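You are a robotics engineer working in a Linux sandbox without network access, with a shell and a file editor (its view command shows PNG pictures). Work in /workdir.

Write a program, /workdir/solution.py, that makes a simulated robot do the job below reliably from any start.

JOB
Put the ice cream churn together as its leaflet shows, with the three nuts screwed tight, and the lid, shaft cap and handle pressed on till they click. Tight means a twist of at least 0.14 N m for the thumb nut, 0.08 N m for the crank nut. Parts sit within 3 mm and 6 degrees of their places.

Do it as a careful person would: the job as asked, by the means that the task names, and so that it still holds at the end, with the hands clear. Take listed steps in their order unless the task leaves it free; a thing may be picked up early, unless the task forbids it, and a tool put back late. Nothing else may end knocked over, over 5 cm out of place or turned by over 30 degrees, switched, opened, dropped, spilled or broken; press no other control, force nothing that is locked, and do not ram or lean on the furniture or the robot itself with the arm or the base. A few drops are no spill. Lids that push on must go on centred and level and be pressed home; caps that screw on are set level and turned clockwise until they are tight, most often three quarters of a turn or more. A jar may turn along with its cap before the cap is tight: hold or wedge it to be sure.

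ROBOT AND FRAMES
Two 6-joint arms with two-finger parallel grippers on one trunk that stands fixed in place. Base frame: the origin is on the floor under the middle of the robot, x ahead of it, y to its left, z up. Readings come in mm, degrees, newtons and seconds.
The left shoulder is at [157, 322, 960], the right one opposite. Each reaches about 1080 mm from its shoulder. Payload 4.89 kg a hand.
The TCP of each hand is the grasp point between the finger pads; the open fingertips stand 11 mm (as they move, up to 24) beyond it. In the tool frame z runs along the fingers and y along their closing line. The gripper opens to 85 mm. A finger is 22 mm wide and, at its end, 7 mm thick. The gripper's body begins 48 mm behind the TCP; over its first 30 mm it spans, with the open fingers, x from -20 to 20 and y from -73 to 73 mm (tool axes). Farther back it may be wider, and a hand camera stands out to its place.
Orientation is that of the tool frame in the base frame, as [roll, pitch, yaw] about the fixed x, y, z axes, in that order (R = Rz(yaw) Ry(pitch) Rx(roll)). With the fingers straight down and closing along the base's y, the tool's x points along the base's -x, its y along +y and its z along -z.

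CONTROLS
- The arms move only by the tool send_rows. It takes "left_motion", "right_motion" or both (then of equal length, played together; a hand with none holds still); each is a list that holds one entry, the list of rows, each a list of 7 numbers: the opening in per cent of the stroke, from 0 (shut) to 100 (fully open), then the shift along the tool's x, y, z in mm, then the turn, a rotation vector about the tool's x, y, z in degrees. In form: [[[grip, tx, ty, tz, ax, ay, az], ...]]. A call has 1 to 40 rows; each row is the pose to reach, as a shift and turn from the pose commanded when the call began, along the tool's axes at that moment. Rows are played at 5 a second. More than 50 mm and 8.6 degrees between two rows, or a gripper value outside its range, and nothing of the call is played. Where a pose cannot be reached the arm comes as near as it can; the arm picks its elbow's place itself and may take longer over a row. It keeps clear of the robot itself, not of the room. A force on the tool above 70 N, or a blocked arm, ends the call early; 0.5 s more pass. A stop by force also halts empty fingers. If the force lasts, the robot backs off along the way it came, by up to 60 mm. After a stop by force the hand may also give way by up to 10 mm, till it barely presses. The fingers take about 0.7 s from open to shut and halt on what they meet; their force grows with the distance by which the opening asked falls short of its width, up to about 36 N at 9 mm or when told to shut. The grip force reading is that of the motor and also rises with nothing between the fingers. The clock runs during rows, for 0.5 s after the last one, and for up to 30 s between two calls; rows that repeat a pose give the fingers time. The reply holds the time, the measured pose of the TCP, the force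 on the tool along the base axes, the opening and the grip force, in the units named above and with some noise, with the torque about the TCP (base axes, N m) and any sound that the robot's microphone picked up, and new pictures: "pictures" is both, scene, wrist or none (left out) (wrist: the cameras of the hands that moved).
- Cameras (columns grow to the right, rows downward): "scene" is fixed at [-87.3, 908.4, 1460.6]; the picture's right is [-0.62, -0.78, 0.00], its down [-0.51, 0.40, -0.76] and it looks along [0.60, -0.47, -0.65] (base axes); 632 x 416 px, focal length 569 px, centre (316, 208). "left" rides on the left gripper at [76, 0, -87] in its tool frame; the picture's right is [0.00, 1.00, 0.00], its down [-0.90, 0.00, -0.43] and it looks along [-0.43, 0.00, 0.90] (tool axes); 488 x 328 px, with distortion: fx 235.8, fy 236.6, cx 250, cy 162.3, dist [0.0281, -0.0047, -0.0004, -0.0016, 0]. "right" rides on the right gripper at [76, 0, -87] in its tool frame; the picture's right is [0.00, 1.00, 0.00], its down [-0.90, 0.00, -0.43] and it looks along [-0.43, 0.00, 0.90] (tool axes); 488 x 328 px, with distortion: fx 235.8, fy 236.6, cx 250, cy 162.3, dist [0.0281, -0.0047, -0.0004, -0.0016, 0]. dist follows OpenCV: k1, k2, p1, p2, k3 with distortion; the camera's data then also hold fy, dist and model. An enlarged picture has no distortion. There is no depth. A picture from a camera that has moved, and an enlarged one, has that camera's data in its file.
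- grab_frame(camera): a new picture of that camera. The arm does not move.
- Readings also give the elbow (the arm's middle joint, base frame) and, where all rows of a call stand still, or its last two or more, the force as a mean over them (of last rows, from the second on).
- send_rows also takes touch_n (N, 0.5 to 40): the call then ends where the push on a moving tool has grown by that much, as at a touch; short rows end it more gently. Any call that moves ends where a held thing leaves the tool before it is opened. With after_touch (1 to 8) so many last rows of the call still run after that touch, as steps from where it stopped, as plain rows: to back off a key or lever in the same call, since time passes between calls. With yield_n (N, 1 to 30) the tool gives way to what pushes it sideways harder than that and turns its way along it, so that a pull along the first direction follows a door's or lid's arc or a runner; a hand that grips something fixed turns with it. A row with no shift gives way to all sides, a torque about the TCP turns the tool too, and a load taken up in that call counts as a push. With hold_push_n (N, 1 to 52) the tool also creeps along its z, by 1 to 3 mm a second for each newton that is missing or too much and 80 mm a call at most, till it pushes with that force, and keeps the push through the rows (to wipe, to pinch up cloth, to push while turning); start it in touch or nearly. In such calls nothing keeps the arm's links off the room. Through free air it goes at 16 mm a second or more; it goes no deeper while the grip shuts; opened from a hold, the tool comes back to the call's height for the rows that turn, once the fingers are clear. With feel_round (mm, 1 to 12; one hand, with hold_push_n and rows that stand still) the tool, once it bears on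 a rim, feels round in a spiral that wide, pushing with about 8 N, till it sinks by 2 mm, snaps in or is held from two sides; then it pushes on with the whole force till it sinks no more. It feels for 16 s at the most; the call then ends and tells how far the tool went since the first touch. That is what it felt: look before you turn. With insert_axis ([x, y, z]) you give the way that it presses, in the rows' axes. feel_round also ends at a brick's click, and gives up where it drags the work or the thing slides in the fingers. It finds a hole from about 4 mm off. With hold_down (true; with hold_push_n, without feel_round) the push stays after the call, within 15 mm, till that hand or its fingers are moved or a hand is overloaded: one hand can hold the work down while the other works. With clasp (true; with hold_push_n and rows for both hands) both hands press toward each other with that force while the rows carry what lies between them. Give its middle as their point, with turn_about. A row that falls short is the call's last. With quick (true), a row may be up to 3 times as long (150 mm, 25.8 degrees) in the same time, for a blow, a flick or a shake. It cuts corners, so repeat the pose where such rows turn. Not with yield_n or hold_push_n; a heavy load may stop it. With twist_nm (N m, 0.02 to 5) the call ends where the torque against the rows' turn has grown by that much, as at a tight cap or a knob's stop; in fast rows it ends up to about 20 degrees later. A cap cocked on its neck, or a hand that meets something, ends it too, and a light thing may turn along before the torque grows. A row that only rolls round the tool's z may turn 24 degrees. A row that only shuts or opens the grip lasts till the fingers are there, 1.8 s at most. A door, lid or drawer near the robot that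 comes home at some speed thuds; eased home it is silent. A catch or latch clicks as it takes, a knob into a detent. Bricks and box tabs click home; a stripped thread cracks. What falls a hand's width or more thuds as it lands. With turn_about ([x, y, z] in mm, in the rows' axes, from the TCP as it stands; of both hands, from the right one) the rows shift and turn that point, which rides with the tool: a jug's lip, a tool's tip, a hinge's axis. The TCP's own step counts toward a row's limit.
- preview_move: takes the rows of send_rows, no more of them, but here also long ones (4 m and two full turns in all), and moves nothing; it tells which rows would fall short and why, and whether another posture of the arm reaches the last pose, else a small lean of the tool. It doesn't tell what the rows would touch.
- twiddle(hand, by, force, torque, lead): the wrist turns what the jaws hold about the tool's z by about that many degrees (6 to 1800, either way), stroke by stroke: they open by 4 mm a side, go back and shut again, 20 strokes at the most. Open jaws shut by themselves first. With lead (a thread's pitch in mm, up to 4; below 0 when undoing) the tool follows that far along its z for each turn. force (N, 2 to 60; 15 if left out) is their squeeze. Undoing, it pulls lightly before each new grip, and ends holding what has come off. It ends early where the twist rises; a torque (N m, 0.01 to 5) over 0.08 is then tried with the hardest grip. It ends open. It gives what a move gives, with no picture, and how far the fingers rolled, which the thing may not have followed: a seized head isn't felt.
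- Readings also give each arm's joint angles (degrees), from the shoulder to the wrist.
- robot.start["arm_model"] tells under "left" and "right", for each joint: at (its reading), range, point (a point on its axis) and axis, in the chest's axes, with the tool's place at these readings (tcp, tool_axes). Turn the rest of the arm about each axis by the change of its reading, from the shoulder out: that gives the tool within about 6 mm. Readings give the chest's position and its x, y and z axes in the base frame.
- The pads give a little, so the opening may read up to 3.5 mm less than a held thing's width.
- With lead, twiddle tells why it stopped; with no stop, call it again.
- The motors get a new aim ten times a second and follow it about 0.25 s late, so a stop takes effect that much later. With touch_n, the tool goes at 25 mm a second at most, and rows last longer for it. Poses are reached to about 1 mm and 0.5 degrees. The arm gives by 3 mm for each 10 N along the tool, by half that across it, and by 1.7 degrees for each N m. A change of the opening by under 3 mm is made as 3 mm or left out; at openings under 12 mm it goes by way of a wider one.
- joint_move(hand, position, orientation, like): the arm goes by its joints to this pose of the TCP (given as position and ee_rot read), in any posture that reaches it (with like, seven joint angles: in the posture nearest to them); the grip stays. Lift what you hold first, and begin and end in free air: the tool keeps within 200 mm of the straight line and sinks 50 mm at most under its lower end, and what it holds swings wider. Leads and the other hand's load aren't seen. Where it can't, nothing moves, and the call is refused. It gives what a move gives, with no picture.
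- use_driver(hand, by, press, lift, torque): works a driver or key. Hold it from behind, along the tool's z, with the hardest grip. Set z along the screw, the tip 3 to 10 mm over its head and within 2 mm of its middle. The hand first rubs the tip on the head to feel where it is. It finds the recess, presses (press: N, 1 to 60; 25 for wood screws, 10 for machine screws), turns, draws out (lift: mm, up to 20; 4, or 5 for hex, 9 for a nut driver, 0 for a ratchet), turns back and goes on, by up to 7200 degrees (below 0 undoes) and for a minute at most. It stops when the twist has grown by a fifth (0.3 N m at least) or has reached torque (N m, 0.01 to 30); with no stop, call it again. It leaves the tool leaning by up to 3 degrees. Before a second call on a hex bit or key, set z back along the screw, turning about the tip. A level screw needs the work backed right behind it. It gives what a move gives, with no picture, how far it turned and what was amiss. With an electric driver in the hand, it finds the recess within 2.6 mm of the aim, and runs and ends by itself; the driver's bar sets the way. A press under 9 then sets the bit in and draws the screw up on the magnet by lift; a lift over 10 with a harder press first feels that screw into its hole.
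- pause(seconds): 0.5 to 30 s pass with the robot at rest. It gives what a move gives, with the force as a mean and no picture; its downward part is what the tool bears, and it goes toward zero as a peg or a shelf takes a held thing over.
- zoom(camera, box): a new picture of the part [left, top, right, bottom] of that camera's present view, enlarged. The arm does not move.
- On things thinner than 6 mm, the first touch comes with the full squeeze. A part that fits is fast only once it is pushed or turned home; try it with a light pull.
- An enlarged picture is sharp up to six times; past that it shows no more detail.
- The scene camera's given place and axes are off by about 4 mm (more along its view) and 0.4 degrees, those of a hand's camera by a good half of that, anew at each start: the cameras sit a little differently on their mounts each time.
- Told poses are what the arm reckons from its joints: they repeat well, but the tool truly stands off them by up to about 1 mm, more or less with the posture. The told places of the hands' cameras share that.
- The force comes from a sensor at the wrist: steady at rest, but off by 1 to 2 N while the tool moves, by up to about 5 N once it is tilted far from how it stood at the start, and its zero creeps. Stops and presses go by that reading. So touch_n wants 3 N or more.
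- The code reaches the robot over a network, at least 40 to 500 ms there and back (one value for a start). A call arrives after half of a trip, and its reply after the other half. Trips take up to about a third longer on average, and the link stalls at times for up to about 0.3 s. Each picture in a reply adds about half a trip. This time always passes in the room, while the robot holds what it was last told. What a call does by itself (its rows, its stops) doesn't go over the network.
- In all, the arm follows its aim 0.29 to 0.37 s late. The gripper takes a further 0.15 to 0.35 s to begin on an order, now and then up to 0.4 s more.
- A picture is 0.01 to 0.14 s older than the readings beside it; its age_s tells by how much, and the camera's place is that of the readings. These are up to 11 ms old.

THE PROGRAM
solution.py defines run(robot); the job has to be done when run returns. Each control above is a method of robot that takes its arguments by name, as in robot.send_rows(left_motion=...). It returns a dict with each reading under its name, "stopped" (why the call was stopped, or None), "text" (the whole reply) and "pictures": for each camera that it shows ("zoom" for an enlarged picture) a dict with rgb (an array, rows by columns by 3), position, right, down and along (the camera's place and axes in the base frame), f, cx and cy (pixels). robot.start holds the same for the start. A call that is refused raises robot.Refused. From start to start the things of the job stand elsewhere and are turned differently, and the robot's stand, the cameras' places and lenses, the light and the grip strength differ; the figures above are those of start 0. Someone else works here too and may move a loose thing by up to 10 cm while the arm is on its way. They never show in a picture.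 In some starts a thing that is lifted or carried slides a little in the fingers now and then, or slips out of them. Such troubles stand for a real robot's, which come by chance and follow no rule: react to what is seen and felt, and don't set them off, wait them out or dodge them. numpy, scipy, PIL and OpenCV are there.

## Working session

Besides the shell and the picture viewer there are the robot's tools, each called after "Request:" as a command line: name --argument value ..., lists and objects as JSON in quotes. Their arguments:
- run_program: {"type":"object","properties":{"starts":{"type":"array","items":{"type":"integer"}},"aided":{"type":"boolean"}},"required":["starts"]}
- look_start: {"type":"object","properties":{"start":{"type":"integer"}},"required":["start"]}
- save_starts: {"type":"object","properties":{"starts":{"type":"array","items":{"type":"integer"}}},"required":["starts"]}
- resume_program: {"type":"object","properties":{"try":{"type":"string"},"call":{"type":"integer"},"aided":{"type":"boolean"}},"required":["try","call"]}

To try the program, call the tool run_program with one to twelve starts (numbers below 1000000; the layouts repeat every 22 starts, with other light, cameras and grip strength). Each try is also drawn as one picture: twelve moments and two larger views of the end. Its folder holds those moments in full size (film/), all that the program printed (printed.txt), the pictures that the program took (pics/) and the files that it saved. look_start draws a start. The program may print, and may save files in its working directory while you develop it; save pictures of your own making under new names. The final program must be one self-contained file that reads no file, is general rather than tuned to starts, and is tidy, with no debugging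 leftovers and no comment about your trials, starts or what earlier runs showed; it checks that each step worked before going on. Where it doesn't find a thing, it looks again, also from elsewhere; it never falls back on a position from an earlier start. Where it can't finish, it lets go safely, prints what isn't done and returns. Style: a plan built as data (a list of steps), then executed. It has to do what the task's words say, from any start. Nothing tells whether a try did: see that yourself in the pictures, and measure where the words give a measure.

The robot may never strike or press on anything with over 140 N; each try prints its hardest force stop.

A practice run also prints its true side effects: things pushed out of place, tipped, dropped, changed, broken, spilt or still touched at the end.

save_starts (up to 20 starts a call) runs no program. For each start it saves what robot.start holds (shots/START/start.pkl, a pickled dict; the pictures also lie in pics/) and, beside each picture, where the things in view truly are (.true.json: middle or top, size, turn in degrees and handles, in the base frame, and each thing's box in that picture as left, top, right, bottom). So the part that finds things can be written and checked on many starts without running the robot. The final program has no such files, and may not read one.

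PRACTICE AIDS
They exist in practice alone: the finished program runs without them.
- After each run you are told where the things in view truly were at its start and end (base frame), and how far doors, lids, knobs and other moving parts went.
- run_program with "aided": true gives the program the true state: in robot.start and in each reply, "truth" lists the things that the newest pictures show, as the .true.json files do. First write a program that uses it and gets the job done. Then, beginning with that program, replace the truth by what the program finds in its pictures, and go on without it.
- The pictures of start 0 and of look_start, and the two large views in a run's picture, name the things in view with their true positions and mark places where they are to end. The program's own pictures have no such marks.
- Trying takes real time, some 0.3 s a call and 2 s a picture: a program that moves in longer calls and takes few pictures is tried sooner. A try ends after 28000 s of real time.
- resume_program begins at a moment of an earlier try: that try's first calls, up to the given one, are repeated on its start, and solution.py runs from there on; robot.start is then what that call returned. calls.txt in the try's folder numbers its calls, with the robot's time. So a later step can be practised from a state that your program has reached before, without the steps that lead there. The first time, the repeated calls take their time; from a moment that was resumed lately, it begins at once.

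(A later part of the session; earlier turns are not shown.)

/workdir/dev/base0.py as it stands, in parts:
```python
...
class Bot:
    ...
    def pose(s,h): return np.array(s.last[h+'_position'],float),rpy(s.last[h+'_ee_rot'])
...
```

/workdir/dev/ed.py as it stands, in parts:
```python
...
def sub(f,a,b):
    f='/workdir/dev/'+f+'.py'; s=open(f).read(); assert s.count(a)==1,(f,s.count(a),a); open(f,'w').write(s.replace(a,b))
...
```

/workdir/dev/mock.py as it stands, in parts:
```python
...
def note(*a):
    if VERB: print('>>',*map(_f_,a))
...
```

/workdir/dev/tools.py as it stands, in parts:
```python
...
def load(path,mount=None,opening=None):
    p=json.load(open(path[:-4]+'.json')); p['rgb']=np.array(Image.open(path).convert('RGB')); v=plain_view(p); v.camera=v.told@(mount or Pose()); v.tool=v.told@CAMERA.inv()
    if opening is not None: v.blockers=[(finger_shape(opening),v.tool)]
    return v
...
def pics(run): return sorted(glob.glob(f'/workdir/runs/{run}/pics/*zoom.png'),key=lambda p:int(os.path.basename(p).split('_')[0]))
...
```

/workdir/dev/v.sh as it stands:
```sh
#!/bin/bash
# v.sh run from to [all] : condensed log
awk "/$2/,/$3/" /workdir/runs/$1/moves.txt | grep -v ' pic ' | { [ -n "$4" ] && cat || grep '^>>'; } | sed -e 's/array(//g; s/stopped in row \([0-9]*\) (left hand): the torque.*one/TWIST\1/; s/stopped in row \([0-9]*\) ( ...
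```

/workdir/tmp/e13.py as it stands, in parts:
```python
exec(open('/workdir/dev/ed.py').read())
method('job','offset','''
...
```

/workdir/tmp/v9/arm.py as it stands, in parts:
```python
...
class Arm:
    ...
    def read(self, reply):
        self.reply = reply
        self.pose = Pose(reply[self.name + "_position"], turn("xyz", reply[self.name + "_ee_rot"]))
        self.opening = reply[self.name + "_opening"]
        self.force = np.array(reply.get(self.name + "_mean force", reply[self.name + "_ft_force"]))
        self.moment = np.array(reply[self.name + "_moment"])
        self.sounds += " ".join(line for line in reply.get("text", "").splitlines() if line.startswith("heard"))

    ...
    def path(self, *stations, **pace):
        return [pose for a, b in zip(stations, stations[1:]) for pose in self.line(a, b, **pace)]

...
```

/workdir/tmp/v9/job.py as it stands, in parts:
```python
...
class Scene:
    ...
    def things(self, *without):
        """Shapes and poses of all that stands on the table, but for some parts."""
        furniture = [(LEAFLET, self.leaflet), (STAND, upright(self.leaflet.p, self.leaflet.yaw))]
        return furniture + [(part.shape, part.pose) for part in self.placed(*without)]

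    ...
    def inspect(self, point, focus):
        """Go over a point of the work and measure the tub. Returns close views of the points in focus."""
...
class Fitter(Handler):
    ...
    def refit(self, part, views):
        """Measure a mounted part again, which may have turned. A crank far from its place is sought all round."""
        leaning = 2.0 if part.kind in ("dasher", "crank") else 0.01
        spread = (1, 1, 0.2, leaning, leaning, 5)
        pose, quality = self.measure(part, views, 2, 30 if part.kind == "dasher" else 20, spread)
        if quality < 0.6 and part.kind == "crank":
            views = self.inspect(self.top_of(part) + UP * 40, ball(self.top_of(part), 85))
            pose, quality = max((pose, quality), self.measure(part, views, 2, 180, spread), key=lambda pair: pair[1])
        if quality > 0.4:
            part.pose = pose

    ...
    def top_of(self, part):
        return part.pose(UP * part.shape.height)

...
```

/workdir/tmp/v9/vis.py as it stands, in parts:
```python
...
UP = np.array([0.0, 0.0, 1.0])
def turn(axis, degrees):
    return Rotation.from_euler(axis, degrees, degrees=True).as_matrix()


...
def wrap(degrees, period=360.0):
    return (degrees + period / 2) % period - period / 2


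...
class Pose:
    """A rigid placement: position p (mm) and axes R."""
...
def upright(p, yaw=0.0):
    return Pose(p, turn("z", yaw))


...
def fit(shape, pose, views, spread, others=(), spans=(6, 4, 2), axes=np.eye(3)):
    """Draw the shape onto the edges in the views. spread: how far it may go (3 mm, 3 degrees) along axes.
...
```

```bash
cd /workdir; grep -n "def in_phase" -B2 -A32 dev/*.py | head -70; grep -n "def best_turn" -A22 dev/vis.py dev/find.py; cat dev/dbg.py | head -90; ls runs/036_start142 | head -40; cat dev/t_phase.py
```

```text
dev/find.py-275-
dev/find.py-276-
dev/find.py:277:def in_phase(part, pose, views, others):
dev/find.py-278-    """A gear's pose, turned on by whole teeth if its hexagon then fits clearly better."""
dev/find.py-279-    shape, pitch = HEXAGONS[part.kind]
dev/find.py-280-    poses = [pose @ Pose(R=turn("z", angle)) for angle in range(0, part.shape.period, pitch)]
dev/find.py-281-    note("   phase", np.array([np.mean(confirmed(shape, rival, views, others)) for rival in poses]))  #DBG
dev/find.py-282-    return max(poses, key=lambda rival: np.mean(confirmed(shape, rival, views, others)) + 0.1 * (rival is poses[0]))
dev/find.py-283-
dev/find.py-284-
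dev/find.py-285-def in_hand(shape, pose, view):
dev/find.py-286-    """The pose of a held part, which may have slid or turned between the fingers since it was at this one."""
dev/find.py-287-    axes, spin = view.tool.R, 2.0 if shape.period else 0.01
dev/find.py-288-
dev/find.py-289-    def slid_from(start, spans):
dev/find.py-290-        return fit(shape, start, [view], (4, 0.3, 4, 0.3, 5, spin), spans=spans, axes=axes)
dev/find.py-291-
dev/find.py-292-    firm, quality = fit(shape, pose, [view], (0.3, 0.3, 0.5, 0.3, 0.5, spin), axes=axes)
dev/find.py-293-    slid, slid_quality = slid_from(pose, (20, 12, 6, 4, 2))
dev/find.py-294-    if max(quality, slid_quality) < 0.6:
dev/find.py-295-        shifts, pivot = disc_of(11, 1.0, axes[:, [0, 2]]), Pose(view.tool(UP * 15), axes)
dev/find.py-296-        starts = [search(shape, [pivot @ Pose(R=turn("y", angle)) @ pivot.inv() @ pose], [view], shifts, 1.5)[0]
dev/find.py-297-                  for angle in range(-16, 17, 4)]
dev/find.py-298-        far, far_quality = max((slid_from(start, (8, 6, 4, 2, 2)) for start in starts), key=lambda pair: pair[1])
dev/find.py-299-        if far_quality > max(quality, slid_quality) + 0.06:
dev/find.py-300-            slid, slid_quality = far, far_quality
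dev/find.py-301-    note("hold", *[(round(q, 2), axes.T @ (p.p - pose.p), axes.T @ rotvec(p.R @ pose.R.T)) for p, q in ((firm, quality), (slid, slid_quality))])  #DBG
dev/find.py-302-    shifted = np.linalg.norm(slid(shape.centre) - firm(shape.centre)) > 1.5 or apart(slid, firm)[1] > 2
dev/find.py-303-    return slid if shifted and slid_quality > quality - 0.02 or slid_quality > quality + 0.1 else firm
dev/find.py-304-
dev/find.py-305-
dev/find.py-306-def find_leaflet(views, near, reach, turning):
dev/find.py-307-    """The leaflet's pose, within reach (mm ahead and aside) and turning (degrees) of another; and its quality."""
dev/find.py-308-    ahead, aside = (range(-limit, limit + 1, 3) for limit in reach)
dev/find.py-309-    shifts = np.array([(x, y, 0.0) for x in ahead for y in aside])
dev/vis.py:437:def best_turn(shape, pose, views, limit, others=()):
dev/vis.py-438-    """The pose turned about its own axis, by up to limit degrees, so that the edges that show the turn are met best."""
dev/vis.py-439-    def score(angle):
dev/vis.py-440-        turned, total, count = pose @ Pose(R=turn("z", angle)), 0.0, 20
dev/vis.py-441-        for view in views:
dev/vis.py-442-            points, pixels, normals = view.outline(shape, turned, 4, others)
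dev/vis.py-443-            motion = view.project(points + 0.01 * np.cross(turned.R[:, 2], points - turned.p)) - pixels
dev/vis.py-444-            telling = np.abs((unit(motion) * normals).sum(1)) > 0.4
dev/vis.py-445-            total += view.edge_match(pixels[telling], normals[telling], 2).sum()
dev/vis.py-446-            count += telling.sum()
dev/vis.py-447-        return total / count
dev/vis.py-448-    step = min(2.5, np.degrees(1.4 / np.linalg.norm(shape.corners[:, :2], axis=1).max()))
dev/vis.py-449-    angles = sorted(np.arange(-(limit // step), limit // step + 1) * step, key=abs)
dev/vis.py-450-    return pose @ Pose(R=turn("z", max(angles, key=score)))
dev/vis.py-451-
dev/vis.py-452-
dev/vis.py-453-def disc_of(radius, step, axes=np.eye(3)):
dev/vis.py-454-    line = np.arange(-int(radius / step), int(radius / step) + 1) * step
dev/vis.py-455-    grid = np.array([(x, y) for x in line for y in line if np.hypot(x, y) <= radius])
dev/vis.py-456-    return grid @ axes[:, :2].T
dev/vis.py-457-
dev/vis.py-458-
dev/vis.py-459-def calibrate(shape, pose, views):


import pickle,time,base64,os
np.set_printoptions(suppress=True,precision=2,linewidth=250)
RESUME=None
T0=time.time()
def _f(v): return f'{v:.2f}' if isinstance(v,(float,np.floating)) else str(v)
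def note(*a):
    with open('moves.txt','a') as f: print('>>',*map(_f,a),file=f)
def log(arm,rows,options):
    r=arm.reply; h=arm.name
    extra=' | '.join(l for l in r['text'].split('\n') if not l.startswith(('time_s','left_','right_','chest','left joints allow','right joints allow')))
    extra=extra.replace("the force on the tool changed by as much as was asked; the commanded pose now lies on the row's line, as far along as the tool got",'touch')
    with open('moves.txt','a') as f:
        print('#',getattr(arm.robot,'_n',''),'t',r['time_s'],h[0],len(rows),options or '','p',arm.pose.p,'r',round(arm.roll(arm.pose)),'e',(arm.pose.p-arm.aim.p).round(1),rotvec(arm.pose.R@arm.aim.R.T).round(1),'F',arm.force.round(1),'M',arm.moment,'w',round(arm.width,1),arm.opening,extra,file=f)
LAST={}
def truth(scene,part):
    names={'tub':'churn tub','canister':'churn canister','dasher':'churn dasher','bridge':'gear bridge','crank':'churn crank','lid':'canister lid','handle':'crank handle'}
    l=[t for t in LAST.get('truth') or [] if t['name']==names.get(part.kind,part.kind)]
    if not l: return ''
    ref=(scene.arm.pose@scene.hold).p if part is scene.held else part.pose.p if part.pose else np.zeros(3)
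    t=min(l,key=lambda t:np.linalg.norm(np.array(t['centre'])-ref))
    return f"TRUE{t['centre']} y{t['yaw']} t{t['tilt']} z{t['foot_top_z'][0]}"
def spy(robot):
    for name in ('zoom','send_rows','pause','twiddle','grab_frame'):
        def wrapped(*a,_f=getattr(robot,name),**k):
            r=(DROPS and _drop(_f,k)) or _f(*a,**k)
            if r.get('truth'): LAST['truth']=r['truth']
            return r
        try: setattr(robot,name,wrapped)
        except Exception as e: print('spy',e)
def show(part,pose,views,others):
    ims=[]
    for v in views:
        im=v.rgb.copy()
        for u,w in v.outline(part.shape,pose,6,others)[1]: im[int(round(w)),int(round(u))]=(255,0,255); im[int(round(w)),min(int(round(u))+1,v.width-1)]=(255,0,255)
        ims.append(im[::-1,::-1,::-1])
    LAST['k']=LAST.get('k',0)+1
    cv2.imwrite(f"fit_{LAST['k']:03d}_{part.name.replace(' ','_')}.jpg",np.hstack(ims)); note('  pic',LAST['k'])
def _enc(v): return ('P',v.p,v.R) if isinstance(v,Pose) else v
def _dec(v): return Pose(v[1],v[2]) if isinstance(v,tuple) and len(v)==3 and isinstance(v[0],str) and v[0]=='P' else v
def mark(label,s):
    if 'spied' not in LAST: LAST['spied']=1; spy(s.arm.robot)
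    n=getattr(s.arm.robot,'_n',0)
    st=dict(label=label,scene={k:_enc(v) for k,v in vars(s).items() if k not in('arm','helper','parts','tub','held')},held=s.held and s.held.name,
        parts={k:{a:_enc(b) for a,b in vars(p).items() if a not in('shape','grip','grips','rests','tint','shade')} for k,p in s.parts.items()},
        arms={a:{k:(_enc(v) if k!='lens' else dict(v,rgb=np.shape(v['rgb']))) for k,v in vars(getattr(s,a)).items() if k not in('robot','reply')} for a in('arm','helper')})
    pickle.dump(st,open(f"state_{n}.pkl",'wb')); note('=====',label,'call',n,'real',round(time.time()-T0),'cpu',round(time.process_time()))
def resumed(robot):
    st=pickle.loads(base64.b64decode(RESUME)); s=Fitter.__new__(Fitter)
    vars(s).update({k:_dec(v) for k,v in st['scene'].items()}); s.parts={}
    for k,d in st['parts'].items(): s.parts[k]=Part(k); vars(s.parts[k]).update({'astray':d['pose'] is None,**{a:_dec(b) for a,b in d.items()}})
    s.tub=s.parts['tub']; s.held=st['held'] and s.parts[st['held']]
    for a,d in st['arms'].items():
        arm=Arm.__new__(Arm); vars(arm).update({k:_dec(v) for k,v in d.items()}); arm.lens['rgb']=np.zeros(arm.lens['rgb'],np.uint8); arm.robot=robot; arm.reply=robot.start; setattr(s,a,arm)
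    return s
def resumed_plan():
    label=pickle.loads(base64.b64decode(RESUME)).get('label') or LABEL; names=[l for l,_ in PLAN]
    label={'turn':names[-1]}.get(label,label); return PLAN[names.index(label if label in names else 'mount the '+label):]
DROPS=0
DROPP=(.35,1,.3)
def keep(s,part,label,views,middle):
    n=getattr(s.arm.robot,'_n',0)
    vs=[dict(jpg=cv2.imencode('.png',v.rgb)[1],f=v.f,centre=v.centre,cam=_enc(v.camera),tool=_enc(v.tool),opening=s.arm.opening) for v in views]
    pickle.dump(dict(views=vs,middle=middle,name=part.name,label=label,hue=s.hue,table=_enc(s.table),leaflet=_enc(s.leaflet),truth=LAST.get('truth'),
        parts={k:(_enc(p.pose),p.mounted,p.astray) for k,p in s.parts.items()}),open(f"keep_{n:04d}_{label}.pkl",'wb'))
def sabotage(s):
    """practice only: open the fingers somewhere on the way"""
    if not DROPS: return
    rng=LAST.setdefault('rng',np.random.default_rng(int(abs(s.table.p.sum())*100)+DROPS))
    todo=LAST.setdefault('todo',{st.part:int(rng.uniform()<DROPP[0]) if i<6 else int(rng.uniform()<DROPP[1])+int(rng.uniform()<DROPP[2]) for i,st in enumerate(STEPS)}); LAST['fuse']=None
    if todo[s.held.name]>0: LAST['fuse']=rng.uniform(40,190),rng.uniform(0,1)<.45,rng.uniform(0,110); LAST['scene']=s
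def _drop(f,k):
    s=LAST.get('scene')
    if not(LAST.get('fuse') and s.held and k.get('quick') and k.get('left_motion')): return None
    h,late,d=LAST['fuse']; rows=k['left_motion'][0]; ps=[s.arm.aim@Pose(r[1:4],from_rotvec(r[4:]))@s.hold for r in rows]
    if ps[-1].p[2]<800: return None
    hit=[i for i,p in enumerate(ps) if (np.linalg.norm(level(p.p-ps[-1].p))<d+25 and p.p[2]>ps[-1].p[2]-10 if late else p.p[2]>min(740+h,ps[-1].p[2]-10))]
    i=hit[0]; g=min(100,(s.held_width+12)/.85); LAST['fuse']=None; LAST['todo'][s.held.name]-=1; note('DROP',s.held.name,s.tub.pose.inv()(ps[i].p))
    f(**dict(k,left_motion=[rows[:i+1]+[[g]+rows[i][1:]]])); r=f(left_motion=[[[0.]*7]*2])
    r['stopped']='the held thing left the tool'; return r
calls.txt
film
film.png
fit_001_canister.jpg
fit_002_canister.jpg
fit_003_tub.jpg
fit_004_canister.jpg
fit_005_tub.jpg
fit_006_canister.jpg
fit_007_tub.jpg
fit_008_canister.jpg
fit_009_tub.jpg
fit_010_canister.jpg
fit_011_dasher.jpg
fit_012_dasher.jpg
fit_013_tub.jpg
fit_014_dasher.jpg
fit_015_tub.jpg
fit_016_dasher.jpg
fit_017_tub.jpg
fit_018_canister.jpg
fit_019_dasher.jpg
fit_020_lid.jpg
fit_021_lid.jpg
fit_022_tub.jpg
fit_023_canister.jpg
fit_024_dasher.jpg
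fit_025_lid.jpg
fit_026_lid.jpg
fit_027_tub.jpg
fit_028_lid.jpg
fit_029_tub.jpg
fit_030_lid.jpg
fit_031_bridge.jpg
fit_032_bridge.jpg
fit_033_tub.jpg
fit_034_bridge.jpg
fit_035_tub.jpg
fit_036_bridge.jpg
fit_037_first_thumb_nut.jpg
"""gear phase check on saved locate views"""
exec(open('/workdir/dev/tools.py').read())
import re
def note(*a): pass
HEX={"large gear":(Shape([Solid(9.89,9.9,9,outline=hexagon(30))],60),20),"small gear":(Shape(SHAPES['small gear'].solids[2:4],60),36)}
out=[]
for run in sys.argv[1:]:
    n0=int(run.split('start')[1]); calls=[l.split() for l in open(f'/workdir/runs/{run}/calls.txt') if l[0].isdigit()]
    zs=[int(c[0]) for c in calls if c[-1]=='zoom']; P=dict(zip(zs,pics(run)))
    if len(zs)!=len(pics(run)): print(run,'skip'); continue
    st=sorted([p for p in glob.glob(f'/workdir/runs/{run}/state_*.pkl') if os.path.getsize(p)],key=lambda p:int(p.split('_')[-1][:-4]))[-1:]
    if not st: continue
    st=st[0]
    mount=_dec(pickle.load(open(st,'rb'))['arms']['arm']['mount']); L=open(f'/workdir/runs/{run}/moves.txt').read().split('\n'); n=0; done=set(); lay=layout(n0)
    for i,l in enumerate(L):
        if l.startswith('# '): n=int(l.split()[1])
        m=re.match(r'>> measure (small gear|large gear) (\S+) \[(.*?)\] (\S+) (\S+) moved',l)
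        if m and L[i+2].startswith('>> colour') and float(m[5])<3 and float(m[2])>.4 and m[1] not in done:
            done.add(m[1]); part=Part(m[1]); pose=upright(np.array(m[3].split(),float),float(m[4]))
            if m[1] not in lay or np.linalg.norm(lay[m[1]].p-pose.p)>5: continue
            nz=[z for z in zs if z<=n+1][-2:]; vs=[load(P[z],mount) for z in nz]
            out.append((run,m[1],pose.p,pose.yaw,[P[z] for z in nz],mount.p,mount.R,lay[m[1]].yaw))
pickle.dump(out,open('/workdir/tmp/phase.pkl','wb')); print(len(out))
```

```bash
cd /workdir; for n in 036_start142 035_start134 035_start133 035_start135 035_start123; do echo == $n; W=260 dev/v.sh $n 'mount the large gear' 'mount the shaft cap' | grep "^measure dasher\|^phase\|^insert large gear [01] 4\|TROUBLE" | head -9; done
```

```text
== 036_start142
measure dasher 0.42 [661.36 55.92 756.43] 85.21 0.30 moved [-0.32 -0.08 -0.04] 25.71 
phase [0.83 0.37 0.37]
insert large gear 0 4 14.67 [-0.4 0. 0.7] 
insert large gear 1 4 14.96 [-0.2 0.2 1.1] 
TROUBLE the large gear does not go onto its seat
measure dasher 0.76 [660.79 54.97 755.8 ] 57.20 0.24 moved [-0.28 -0.42 -0. ] -27.98 
phase [0.97 0.38 0.35]
insert large gear 0 4 0.70 [-0.2 0.4 0.7] 
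phase [0.7 0.53 0.6 ]
== 035_start134
measure dasher 0.42 [639.04 -74.31 755.84] 34.00 0.31 moved [-0.33 0.75 0. ] -24.43 
phase [1. 0.39 0.35]
insert large gear 0 4 16.07 [0. 1.1 0.7] 
insert large gear 1 4 16.67 [0.3 1. 0.6] 
TROUBLE the large gear does not go onto its seat
measure dasher 0.75 [638.18 -75.34 755.95] 55.71 0.22 moved [-0.81 -1.11 0.06] 21.84 
phase [0.98 0.28 0.32]
insert large gear 0 4 15.74 [-0.4 0.8 0.6] 
phase [1. 0.51 0.43]
== 035_start133
measure dasher 0.37 [642.65 -75.52 755.68] 55.46 0.26 moved [-0.46 -0.26 0.1 ] 27.19 
phase [0.93 0.35 0.32]
insert large gear 0 4 16.66 [ 0.2 -0.2 -1.1] 
phase [0.69 0.49 0.54]
== 035_start135
measure dasher 0.43 [694.04 27.89 755.49] 52.35 0.46 moved [-1.39 -0.02 0.1 ] 12.16 
phase [0.92 0.43 0.4 ]
insert large gear 0 4 16.16 [1.9 1.5 2.3] 
insert large gear 1 4 16.13 [0. 0.2 0.5] 
phase [0.82 0.46 0.51]
== 035_start123
measure dasher 0.74 [683.99 45.91 755.57] 91.32 0.21 moved [-0.03 1.86 0.12] 1.38 
phase [1. 0.36 0.33]
TROUBLE the large gear slipped out of the fingers
measure dasher 0.35 [683.96 45.36 756.4 ] 61.74 0.31 moved [-0.23 -0.33 -0.04] -29.87 
phase [0.85 0.35 0.33]
insert large gear 0 4 15.09 [-0.8 1. 0.7] 
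insert large gear 1 4 15.62 [-0.7 0.3 0.5] 
phase [0.93 0.46 0.6 ]
```

```bash
cd /workdir; for n in 036_start142 035_start134 035_start133 035_start123; do echo == $n; awk '/mount the large gear/,/mount the shaft cap/' runs/$n/moves.txt | grep -A1 "^>> measure dasher" | grep pic; done; python3 - <<'E'
import re,cv2,numpy as np,glob
ims=[]
for n in ['036_start142','035_start134']:
    L=open(f'/workdir/runs/{n}/moves.txt').read().split('\n')
    on=False
    for i,l in enumerate(L):
        if 'mount the large gear' in l: on=True
        if 'mount the shaft cap' in l: on=False
        if on and l.startswith('>> measure dasher'):
            k=int(L[i+1].split()[-1]); im=cv2.imread(glob.glob(f'/workdir/runs/{n}/fit_{k:03d}*')[0]); print(im.shape); ims.append(im)
W=max(i.shape[1] for i in ims)
cv2.imwrite('/workdir/tmp/dash.png',np.vstack([np.pad(i,((0,0),(0,W-i.shape[1]),(0,0))) for i in ims]))
E
```

```text
== 036_start142
>>   pic 50
>>   pic 60
== 035_start134
>>   pic 46
>>   pic 56
== 035_start133
>>   pic 58
== 035_start123
>>   pic 56
>>   pic 60
(327, 976, 3)
(327, 976, 3)
(327, 976, 3)
(327, 976, 3)
```

View /workdir/tmp/dash.png

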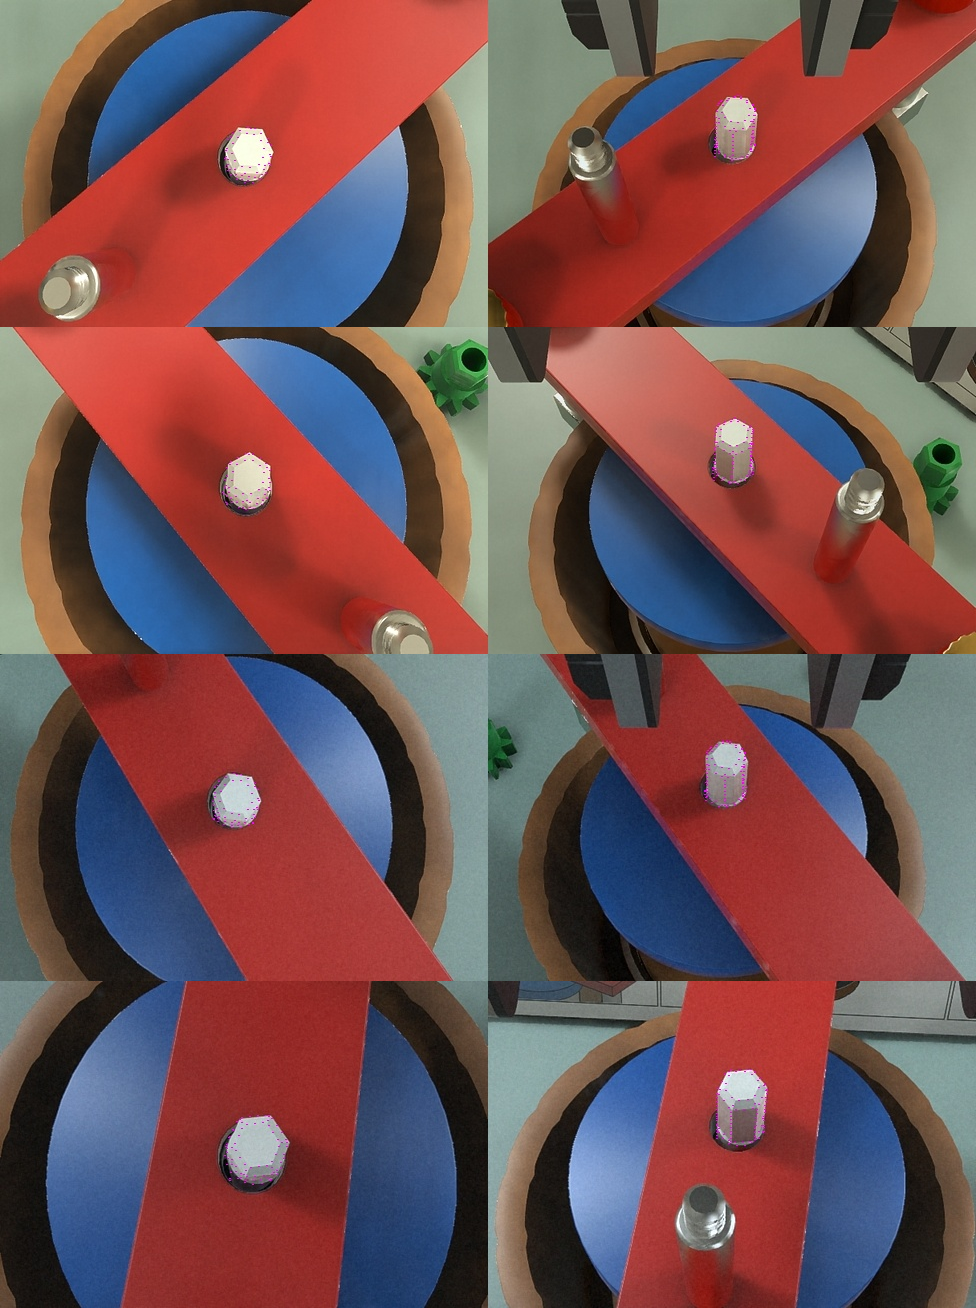

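```bash
cd /workdir; cat dev/tools.py | head -60; cat > tmp/t9.py <<'E'
exec(open('/workdir/dev/tools.py').read())
import re,base64
src=''.join(open(f'/workdir/dev/{n}.py').read() for n in ['vis','parts','find','arm','dbg','job'])
G={}; exec(compile(src,'sol','exec'),G); G['note']=lambda *a:None; G['show']=lambda *a:None
globals().update({k:v for k,v in G.items() if not k.startswith('__')})
for run in sys.argv[1:]:
    run=os.path.basename(run)
    calls=[l.split() for l in open(f'/workdir/runs/{run}/calls.txt') if l[0].isdigit()]
    zs=[int(c[0]) for c in calls if c[-1]=='zoom']; P=dict(zip(zs,pics(run)))
    if len(zs)!=len(pics(run)): print(run,'skip'); continue
    sts=[pickle.load(open(p,'rb')) for p in glob.glob(f'/workdir/runs/{run}/state_*.pkl') if os.path.getsize(p)]
    st=[s for s in sts if s['label']=='mount the large gear']
    if not st: continue
    G['RESUME']=base64.b64encode(pickle.dumps(st[0]))
    class R: start={}
    s=G['resumed'](R); mount=s.arm.mount
    L=open(f'/workdir/runs/{run}/moves.txt').read().split('\n'); n=0; on=False
    for i,l in enumerate(L):
        if 'mount the large gear' in l: on=True
        if 'mount the shaft cap' in l: on=False
        if l.startswith('# '): n=int(l.split()[1])
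        m=re.match(r'>> measure dasher (\S+) \[(.*?)\] (\S+) (\S+) moved',l)
        if on and m:
            nz=[z for z in zs if z<=n+2][-4:][1::2]; vs=[load(P[z],mount) for z in nz]
            d=s.parts['dasher']; pose=upright(np.array(m[2].split(),float),float(m[3])); spread=(1,1,.2,2,2,5)
            out=[fit(d.shape,pose@Pose(R=turn('z',a)),vs,spread,s.things(d)) for a in (0,15,30,45)]
            print(run,m[1],m[3],'|',' '.join(f'{q:.2f}@{wrap(p.yaw-pose.yaw,60):.0f}' for p,q in out))
E
python3 tmp/t9.py runs/035* runs/036* runs/030*
```

```text
import json,glob,sys,pickle,time,os,base64
from PIL import Image
os.makedirs('/workdir/tmp/cwd',exist_ok=True); os.chdir('/workdir/tmp/cwd'); open('moves.txt','w')
for _f in ('vis','parts','find','arm','dbg','job'): exec(compile(open(f'/workdir/dev/{_f}.py').read(),_f,'exec'))
def note(*a): print('>>',*map(_f_,a))
_f_=lambda v: f'{v:.2f}' if isinstance(v,(float,np.floating)) else str(v)
def load(path,mount=None,opening=None):
    p=json.load(open(path[:-4]+'.json')); p['rgb']=np.array(Image.open(path).convert('RGB')); v=plain_view(p); v.camera=v.told@(mount or Pose()); v.tool=v.told@CAMERA.inv()
    if opening is not None: v.blockers=[(finger_shape(opening),v.tool)]
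    return v
def draw(view,items,k=1,others=()):
    im=cv2.resize(view.rgb,None,fx=k,fy=k,interpolation=cv2.INTER_CUBIC)
    for shape,pose in items:
        _,px,_=view.outline(shape,pose,5,others)
        for u,v in px: cv2.circle(im,(int((u+.5)*k),int((v+.5)*k)),1 if k>1 else 0,(255,0,255),-1)
    return im
def sheet(ims,cols,out='/workdir/tmp/a.png',rot=True):
    ims=[np.ascontiguousarray(i[::-1,::-1]) if rot else i for i in ims]
    h=max(i.shape[0] for i in ims); w=max(i.shape[1] for i in ims)
    ims=[np.pad(i,((0,h-i.shape[0]),(0,w-i.shape[1]),(0,0))) for i in ims]
    while len(ims)%cols: ims.append(ims[0]*0)
    Image.fromarray(np.vstack([np.hstack(ims[i:i+cols]) for i in range(0,len(ims),cols)])).save(out)
NAME={'churn tub':'tub','churn canister':'canister','churn dasher':'dasher','gear bridge':'bridge','churn crank':'crank','canister lid':'lid','crank handle':'handle'}
def truth_pose(t):
    n=NAME.get(t['name'],t['name']); p=np.array(t['centre'][:2]+[740.]); a=t['yaw']
    if n=='dasher': a-=90; p-=7.2*heading(a)
    if n=='crank': p-=31*heading(a)
    if n=='small gear': a+=90
    if n=='handle': return n,Pose(np.array(t['centre'])+[0,0,.4],turn('z',a-102)@turn('y',82))@Pose([0,0,-18.5])
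    return n,upright(p,a)
class Dummy: start=None
def state(path):
    global RESUME
    RESUME=base64.b64encode(open('/workdir/runs/'+path,'rb').read()); return resumed(Dummy())
def pics(run): return sorted(glob.glob(f'/workdir/runs/{run}/pics/*zoom.png'),key=lambda p:int(os.path.basename(p).split('_')[0]))
def unkeep(path):
    d=pickle.load(open(path if path[0]=='/' else '/workdir/runs/'+path,'rb')); vs=[]
    for q in d['views']:
        cam=_dec(q['cam']); v=View(dict(rgb=cv2.imdecode(q['jpg'],1),f=q['f'],cx=q['centre'][0]+.5,cy=q['centre'][1]+.5,position=cam.p,right=cam.R[:,0],down=cam.R[:,1],along=cam.R[:,2]))
        v.tool=_dec(q['tool']); v.blockers=[(finger_shape(q['opening']),v.tool)]; vs.append(v)
    s=Fitter.__new__(Fitter); s.parts={k:Part(k) for k in d['parts']}; s.tub=s.parts['tub']; s.held=None
    for k,(p,m,a) in d['parts'].items(): s.parts[k].pose,s.parts[k].mounted,s.parts[k].astray=_dec(p),m,a
    s.hue,s.table,s.leaflet=d['hue'],_dec(d['table']),_dec(d['leaflet'])
    return s,vs,d
def layout(n):
    seen={}; out={}
    for c in('scene','left','right'):
        for t in json.load(open(f'/workdir/shots/{n%22}/pics/000_{c}.true.json'))['things']: seen[t['name'],tuple(t['centre'])]=t
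    for t in seen.values():
        name,pose=truth_pose(t)
        if name=='thumb nut': name='second thumb nut' if 'first thumb nut' in out else 'first thumb nut'
        if name in SEARCH_ORDER: out[name]=pose
    return out
035_start123 0.74 91.32 | 0.74@-1 0.54@9 0.49@-29 0.57@-10
035_start123 0.35 61.74 | 0.35@3 0.51@20 0.62@30 0.46@-17
035_start132 0.66 10.17 | 0.66@-0 0.52@10 0.36@28 0.47@-8
035_start133 0.37 55.46 | 0.34@0 0.34@11 0.53@-28 0.52@-22
035_start134 0.42 34.00 | 0.40@-0 0.63@20 0.63@27 0.55@-19
035_start134 0.75 55.71 | 0.75@1 0.60@5 0.37@-28 0.52@-11
035_start135 0.43 52.35 | 0.33@-3 0.30@14 0.34@29 0.39@-13
035_start136 0.66 -2.09 | 0.66@-0 0.43@13 0.41@30 0.48@-13
035_start137 0.65 -16.91 | 0.35@-3 0.38@15 0.33@30 0.36@-12
035_start138 0.65 1.40 | 0.44@0 0.41@12 0.33@-29 0.36@-15
035_start139 0.67 60.95 | 0.66@-1 0.49@11 0.43@30 0.56@-9
036_start140 0.80 74.24 | 0.80@-0 0.48@12 0.41@28 0.74@-3
036_start141 0.65 72.61 | 0.65@-0 0.51@10 0.38@29 0.54@-8
036_start142 0.42 85.21 | 0.42@-4 0.55@21 0.67@-27 0.65@-19
036_start142 0.76 57.20 | 0.77@-0 0.69@7 0.36@30 0.65@-5
036_start143 0.68 -27.07 | 0.67@-0 0.53@7 0.39@-29 0.57@-9
036_start144 0.75 88.90 | 0.73@-0 0.58@7 0.38@28 0.58@-9
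036_start146 0.71 88.27 | 0.71@0 0.40@10 0.27@30 0.37@-14
036_start147 0.62 16.05 | 0.61@-2 0.45@7 0.40@-29 0.48@-13
036_start148 0.62 -30.33 | 0.61@-2 0.39@15 0.43@30 0.48@-12
036_start151 0.75 59.47 | 0.77@-1 0.67@7 0.39@28 0.73@-3
030_start120 0.69 45.32 | 0.68@-0 0.55@11 0.45@-27 0.55@-13Traceback (most recent call last):
  File "/workdir/tmp/t9.py", line 8, in <module>
    calls=[l.split() for l in open(f'/workdir/runs/{run}/calls.txt') if l[0].isdigit()]
                              ~~~~^^^^^^^^^^^^^^^^^^^^^^^^^^^^^^^^^^
FileNotFoundError: [Errno 2] No such file or directory: '/workdir/runs/030_start121/calls.txt'
```

```bash
cd /workdir; python3 - <<'E'
exec(open('/workdir/dev/ed.py').read())
sub('job','''        if quality < 0.6 and part.kind == "crank":
            views = self.inspect(self.top_of(part) + UP * 40''','''        if part.kind == "dasher":  # little but its hexagon may show, which has false fits between the true ones
            starts = (pose @ Pose(R=turn("z", angle)) for angle in range(-30, 30, 6))
            pose, quality = max((fit(part.shape, start, views, spread, self.things(part)) for start in starts),
                                key=lambda pair: pair[1])
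            note("hexagon", quality, pose.p, pose.yaw)  #DBG
        if quality < 0.6 and part.kind == "crank":
            views = self.inspect(self.top_of(part) + UP * 40''')
E
cat dev/ed.py; sed -n '/def refit/,/def study/p' dev/job.py
sed -i "s/for a in (0,15,30,45)\]/for a in range(-30,30,6)]/; s/' '.join(f'{q:.2f}@{wrap(p.yaw-pose.yaw,60):.0f}' for p,q in out)/' '.join(f'{q:.2f}@{wrap(p.yaw-pose.yaw,60):.0f}' for p,q in sorted(out,key=lambda x:-x[1])[:4])/; s/load(P\[z\],mount)/load(P[z],mount,85)/" tmp/t9.py; time python3 tmp/t9.py runs/035* runs/036* runs/030_start12[078] runs/030_start13*
```

```text
import re
def sub(f,a,b):
    f='/workdir/dev/'+f+'.py'; s=open(f).read(); assert s.count(a)==1,(f,s.count(a),a); open(f,'w').write(s.replace(a,b))
def method(f,name,new):
    """replace def name(...) block (top-level or method) by new text"""
    f='/workdir/dev/'+f+'.py'; s=open(f).read()
    m=list(re.finditer(r'^( *)def '+name+r'\(',s,re.M)); assert len(m)==1,(name,len(m)); m=m[0]; ind=len(m.group(1))
    lines=s[m.start():].splitlines(True); n=1
    while n<len(lines) and (not lines[n].strip() or len(lines[n])-len(lines[n].lstrip())>ind): n+=1
    while not lines[n-1].strip(): n-=1
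    open(f,'w').write(s[:m.start()]+new.lstrip('\n')+''.join(lines[n:]))
    def refit(self, part, views):
        """Measure a mounted part again, which may have turned. A crank far from its place is sought all round."""
        leaning = 2.0 if part.kind in ("dasher", "crank") else 0.01
        spread = (1, 1, 0.2, leaning, leaning, 5)
        pose, quality = self.measure(part, views, 2, 30 if part.kind == "dasher" else 20, spread)
        if part.kind == "dasher":  # little but its hexagon may show, which has false fits between the true ones
            starts = (pose @ Pose(R=turn("z", angle)) for angle in range(-30, 30, 6))
            pose, quality = max((fit(part.shape, start, views, spread, self.things(part)) for start in starts),
                                key=lambda pair: pair[1])
            note("hexagon", quality, pose.p, pose.yaw)  #DBG
        if quality < 0.6 and part.kind == "crank":
            views = self.inspect(self.top_of(part) + UP * 40, ball(self.top_of(part), 85))
            pose, quality = max((pose, quality), self.measure(part, views, 2, 180, spread), key=lambda pair: pair[1])
        if quality > 0.4:
            part.pose = pose

    def study(self, step):
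035_start123 0.74 91.32 | 0.74@-1 0.73@-0 0.72@-2 0.70@3
035_start123 0.35 61.74 | 0.62@30 0.62@29 0.54@24 0.51@17
035_start132 0.66 10.17 | 0.66@1 0.66@1 0.66@-0 0.65@-1
035_start133 0.37 55.46 | 0.54@-26 0.51@-27 0.50@-24 0.45@26
035_start134 0.42 34.00 | 0.66@24 0.65@22 0.63@27 0.59@-28
035_start134 0.75 55.71 | 0.75@1 0.75@-0 0.75@2 0.73@2
035_start135 0.43 52.35 | 0.37@-12 0.34@-18 0.33@29 0.33@-3
035_start136 0.66 -2.09 | 0.67@-1 0.66@1 0.66@-0 0.61@-4
035_start137 0.65 -16.91 | 0.43@10 0.38@-14 0.36@-5 0.35@-3
035_start138 0.65 1.40 | 0.46@5 0.44@0 0.42@8 0.41@-4
035_start139 0.67 60.95 | 0.67@0 0.66@-1 0.65@-2 0.63@-5
036_start140 0.80 74.24 | 0.81@1 0.81@-1 0.80@-0 0.80@0
036_start141 0.65 72.61 | 0.66@0 0.65@-3 0.65@-1 0.65@-0
036_start142 0.42 85.21 | 0.65@-23 0.64@-30 0.64@-27 0.64@-25
036_start142 0.76 57.20 | 0.77@-0 0.77@-3 0.77@-1 0.76@1
036_start143 0.68 -27.07 | 0.67@-0 0.67@-4 0.67@2 0.62@3
036_start144 0.75 88.90 | 0.74@-2 0.73@-0 0.73@1 0.67@4
036_start146 0.71 88.27 | 0.71@0 0.67@3 0.53@-4 0.41@9
036_start147 0.62 16.05 | 0.63@-0 0.62@-4 0.61@-2 0.59@-6
036_start148 0.62 -30.33 | 0.63@-0 0.61@-2 0.60@-3 0.58@-5
036_start151 0.75 59.47 | 0.78@-2 0.78@-2 0.77@-1 0.73@1
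030_start120 0.69 45.32 | 0.69@-1 0.68@-0 0.67@1 0.66@-4
030_start127 0.67 15.48 | 0.70@-1 0.68@1 0.67@1 0.67@0
030_start128 0.53 40.47 | 0.54@-0 0.53@-3 0.52@3 0.39@16
030_start130 0.69 59.39 | 0.72@-2 0.69@-1 0.69@1 0.69@-4
030_start130 0.68 60.59 | 0.68@-0 0.67@1 0.67@0 0.64@1
030_start131 0.70 10.15 | 0.71@1 0.71@0 0.70@-1 0.65@3
real	2m0.566s
user	1m53.461s
sys	0m1.553s
```

```bash
cd /workdir; for n in 035_start135 035_start137 035_start138; do echo == $n; W=150 dev/v.sh $n 'mount the large gear' 'measure dasher' all | head -12 | cut -c1-150; done; python3 - <<'E'
import re,cv2,numpy as np,glob
ims=[]
for n in ['035_start135','035_start137','035_start138']:
    L=open(f'/workdir/runs/{n}/moves.txt').read().split('\n')
    on=False
    for i,l in enumerate(L):
        if 'mount the large gear' in l: on=True
        if 'mount the shaft cap' in l: on=False
        if on and l.startswith('>> measure dasher'):
            k=int(L[i+1].split()[-1]); im=cv2.imread(glob.glob(f'/workdir/runs/{n}/fit_{k:03d}*')[0]); ims.append(im)
W=max(i.shape[1] for i in ims)
cv2.imwrite('/workdir/tmp/dash.png',np.vstack([np.pad(i,((0,0),(0,W-i.shape[1]),(0,0))) for i in ims]))
E
```

```text
== 035_start135
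===== mount the large gear call 313 real 1339 cpu 147
# 314 t 788.6 l 8 {'quick': True} p [727.4 85.6 958.1] r 78 e [ 0.9 -0.2 0. ] [ 0.2 -0.1 -0.1] F [ 0.1 -0.4 0.4] M [0.06 0.03 0.01] w 27.5 27.4 
# 317 t 791.6 l 3 {'quick': True} p [695.3 28. 958.3] r 83 e [-0.7 -0.4 0.2] [-0.3 0.1 0. ] F [0.2 0.4 0.2] M [-0.05 0.04 0.01] w 27.5 27.4 
measure tub 0.94 [695.85 28.54 739.85] 40.42 0.01 moved [-0.02 -0.18 0.22] -0.01 
measure dasher 0.43 [694.04 27.89 755.49] 52.35 0.46 moved [-1.39 -0.02 0.1 ] 12.16 
== 035_start137
===== mount the large gear call 313 real 1205 cpu 140
# 314 t 712 l 7 {'quick': True} p [819.6 98.4 959.7] r 60 e [ 0.8 -0.5 1. ] [0. 0. 0.] F [ 1.1 0.3 -0.1] M [-0.03 0.17 0.01] w 27.5 27.6 
# 317 t 713.7 l 3 {'quick': True} p [773.6 52.7 958.4] r 64 e [-0.3 0.7 -0.3] [0. 0. 0.] F [1.2 0.4 0.1] M [-0.06 0.19 0.01] w 27.5 27.6 
measure tub 0.85 [775.22 52.4 739.72] 51.07 0.01 moved [ 0.35 -0.09 0.25] 0.22 
measure dasher 0.65 [774.55 50.09 756.15] -16.91 0.53 moved [ 0.15 -1.36 0.06] -0.48 
== 035_start138
===== mount the large gear call 303 real 1210 cpu 114
# 304 t 652.3 l 8 {'quick': True} p [625.8 564.7 957.6] r 40 e [-0. -0.8 -0.7] [-0.3 0.1 -0.1] F [-0.4 0.9 0.1] M [-0.13 -0.06 0.03] w 27.5 27.6 
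# 307 t 654.3 l 3 {'quick': True} p [600.9 505.6 958.2] r 45 e [-0.3 0.2 -0.1] [ 0.2 0.2 -0.1] F [0.2 1.2 0. ] M [-0.16 0.02 0.01] w 27.5 28 
measure tub 0.92 [599.67 503.87 739.79] 91.93 0.02 moved [-0.1 -0.9 0.28] -0.10 
measure dasher 0.65 [599.49 503.5 755.76] 1.40 0.64 moved [-1.34 -1.1 0.11] 3.48 
```

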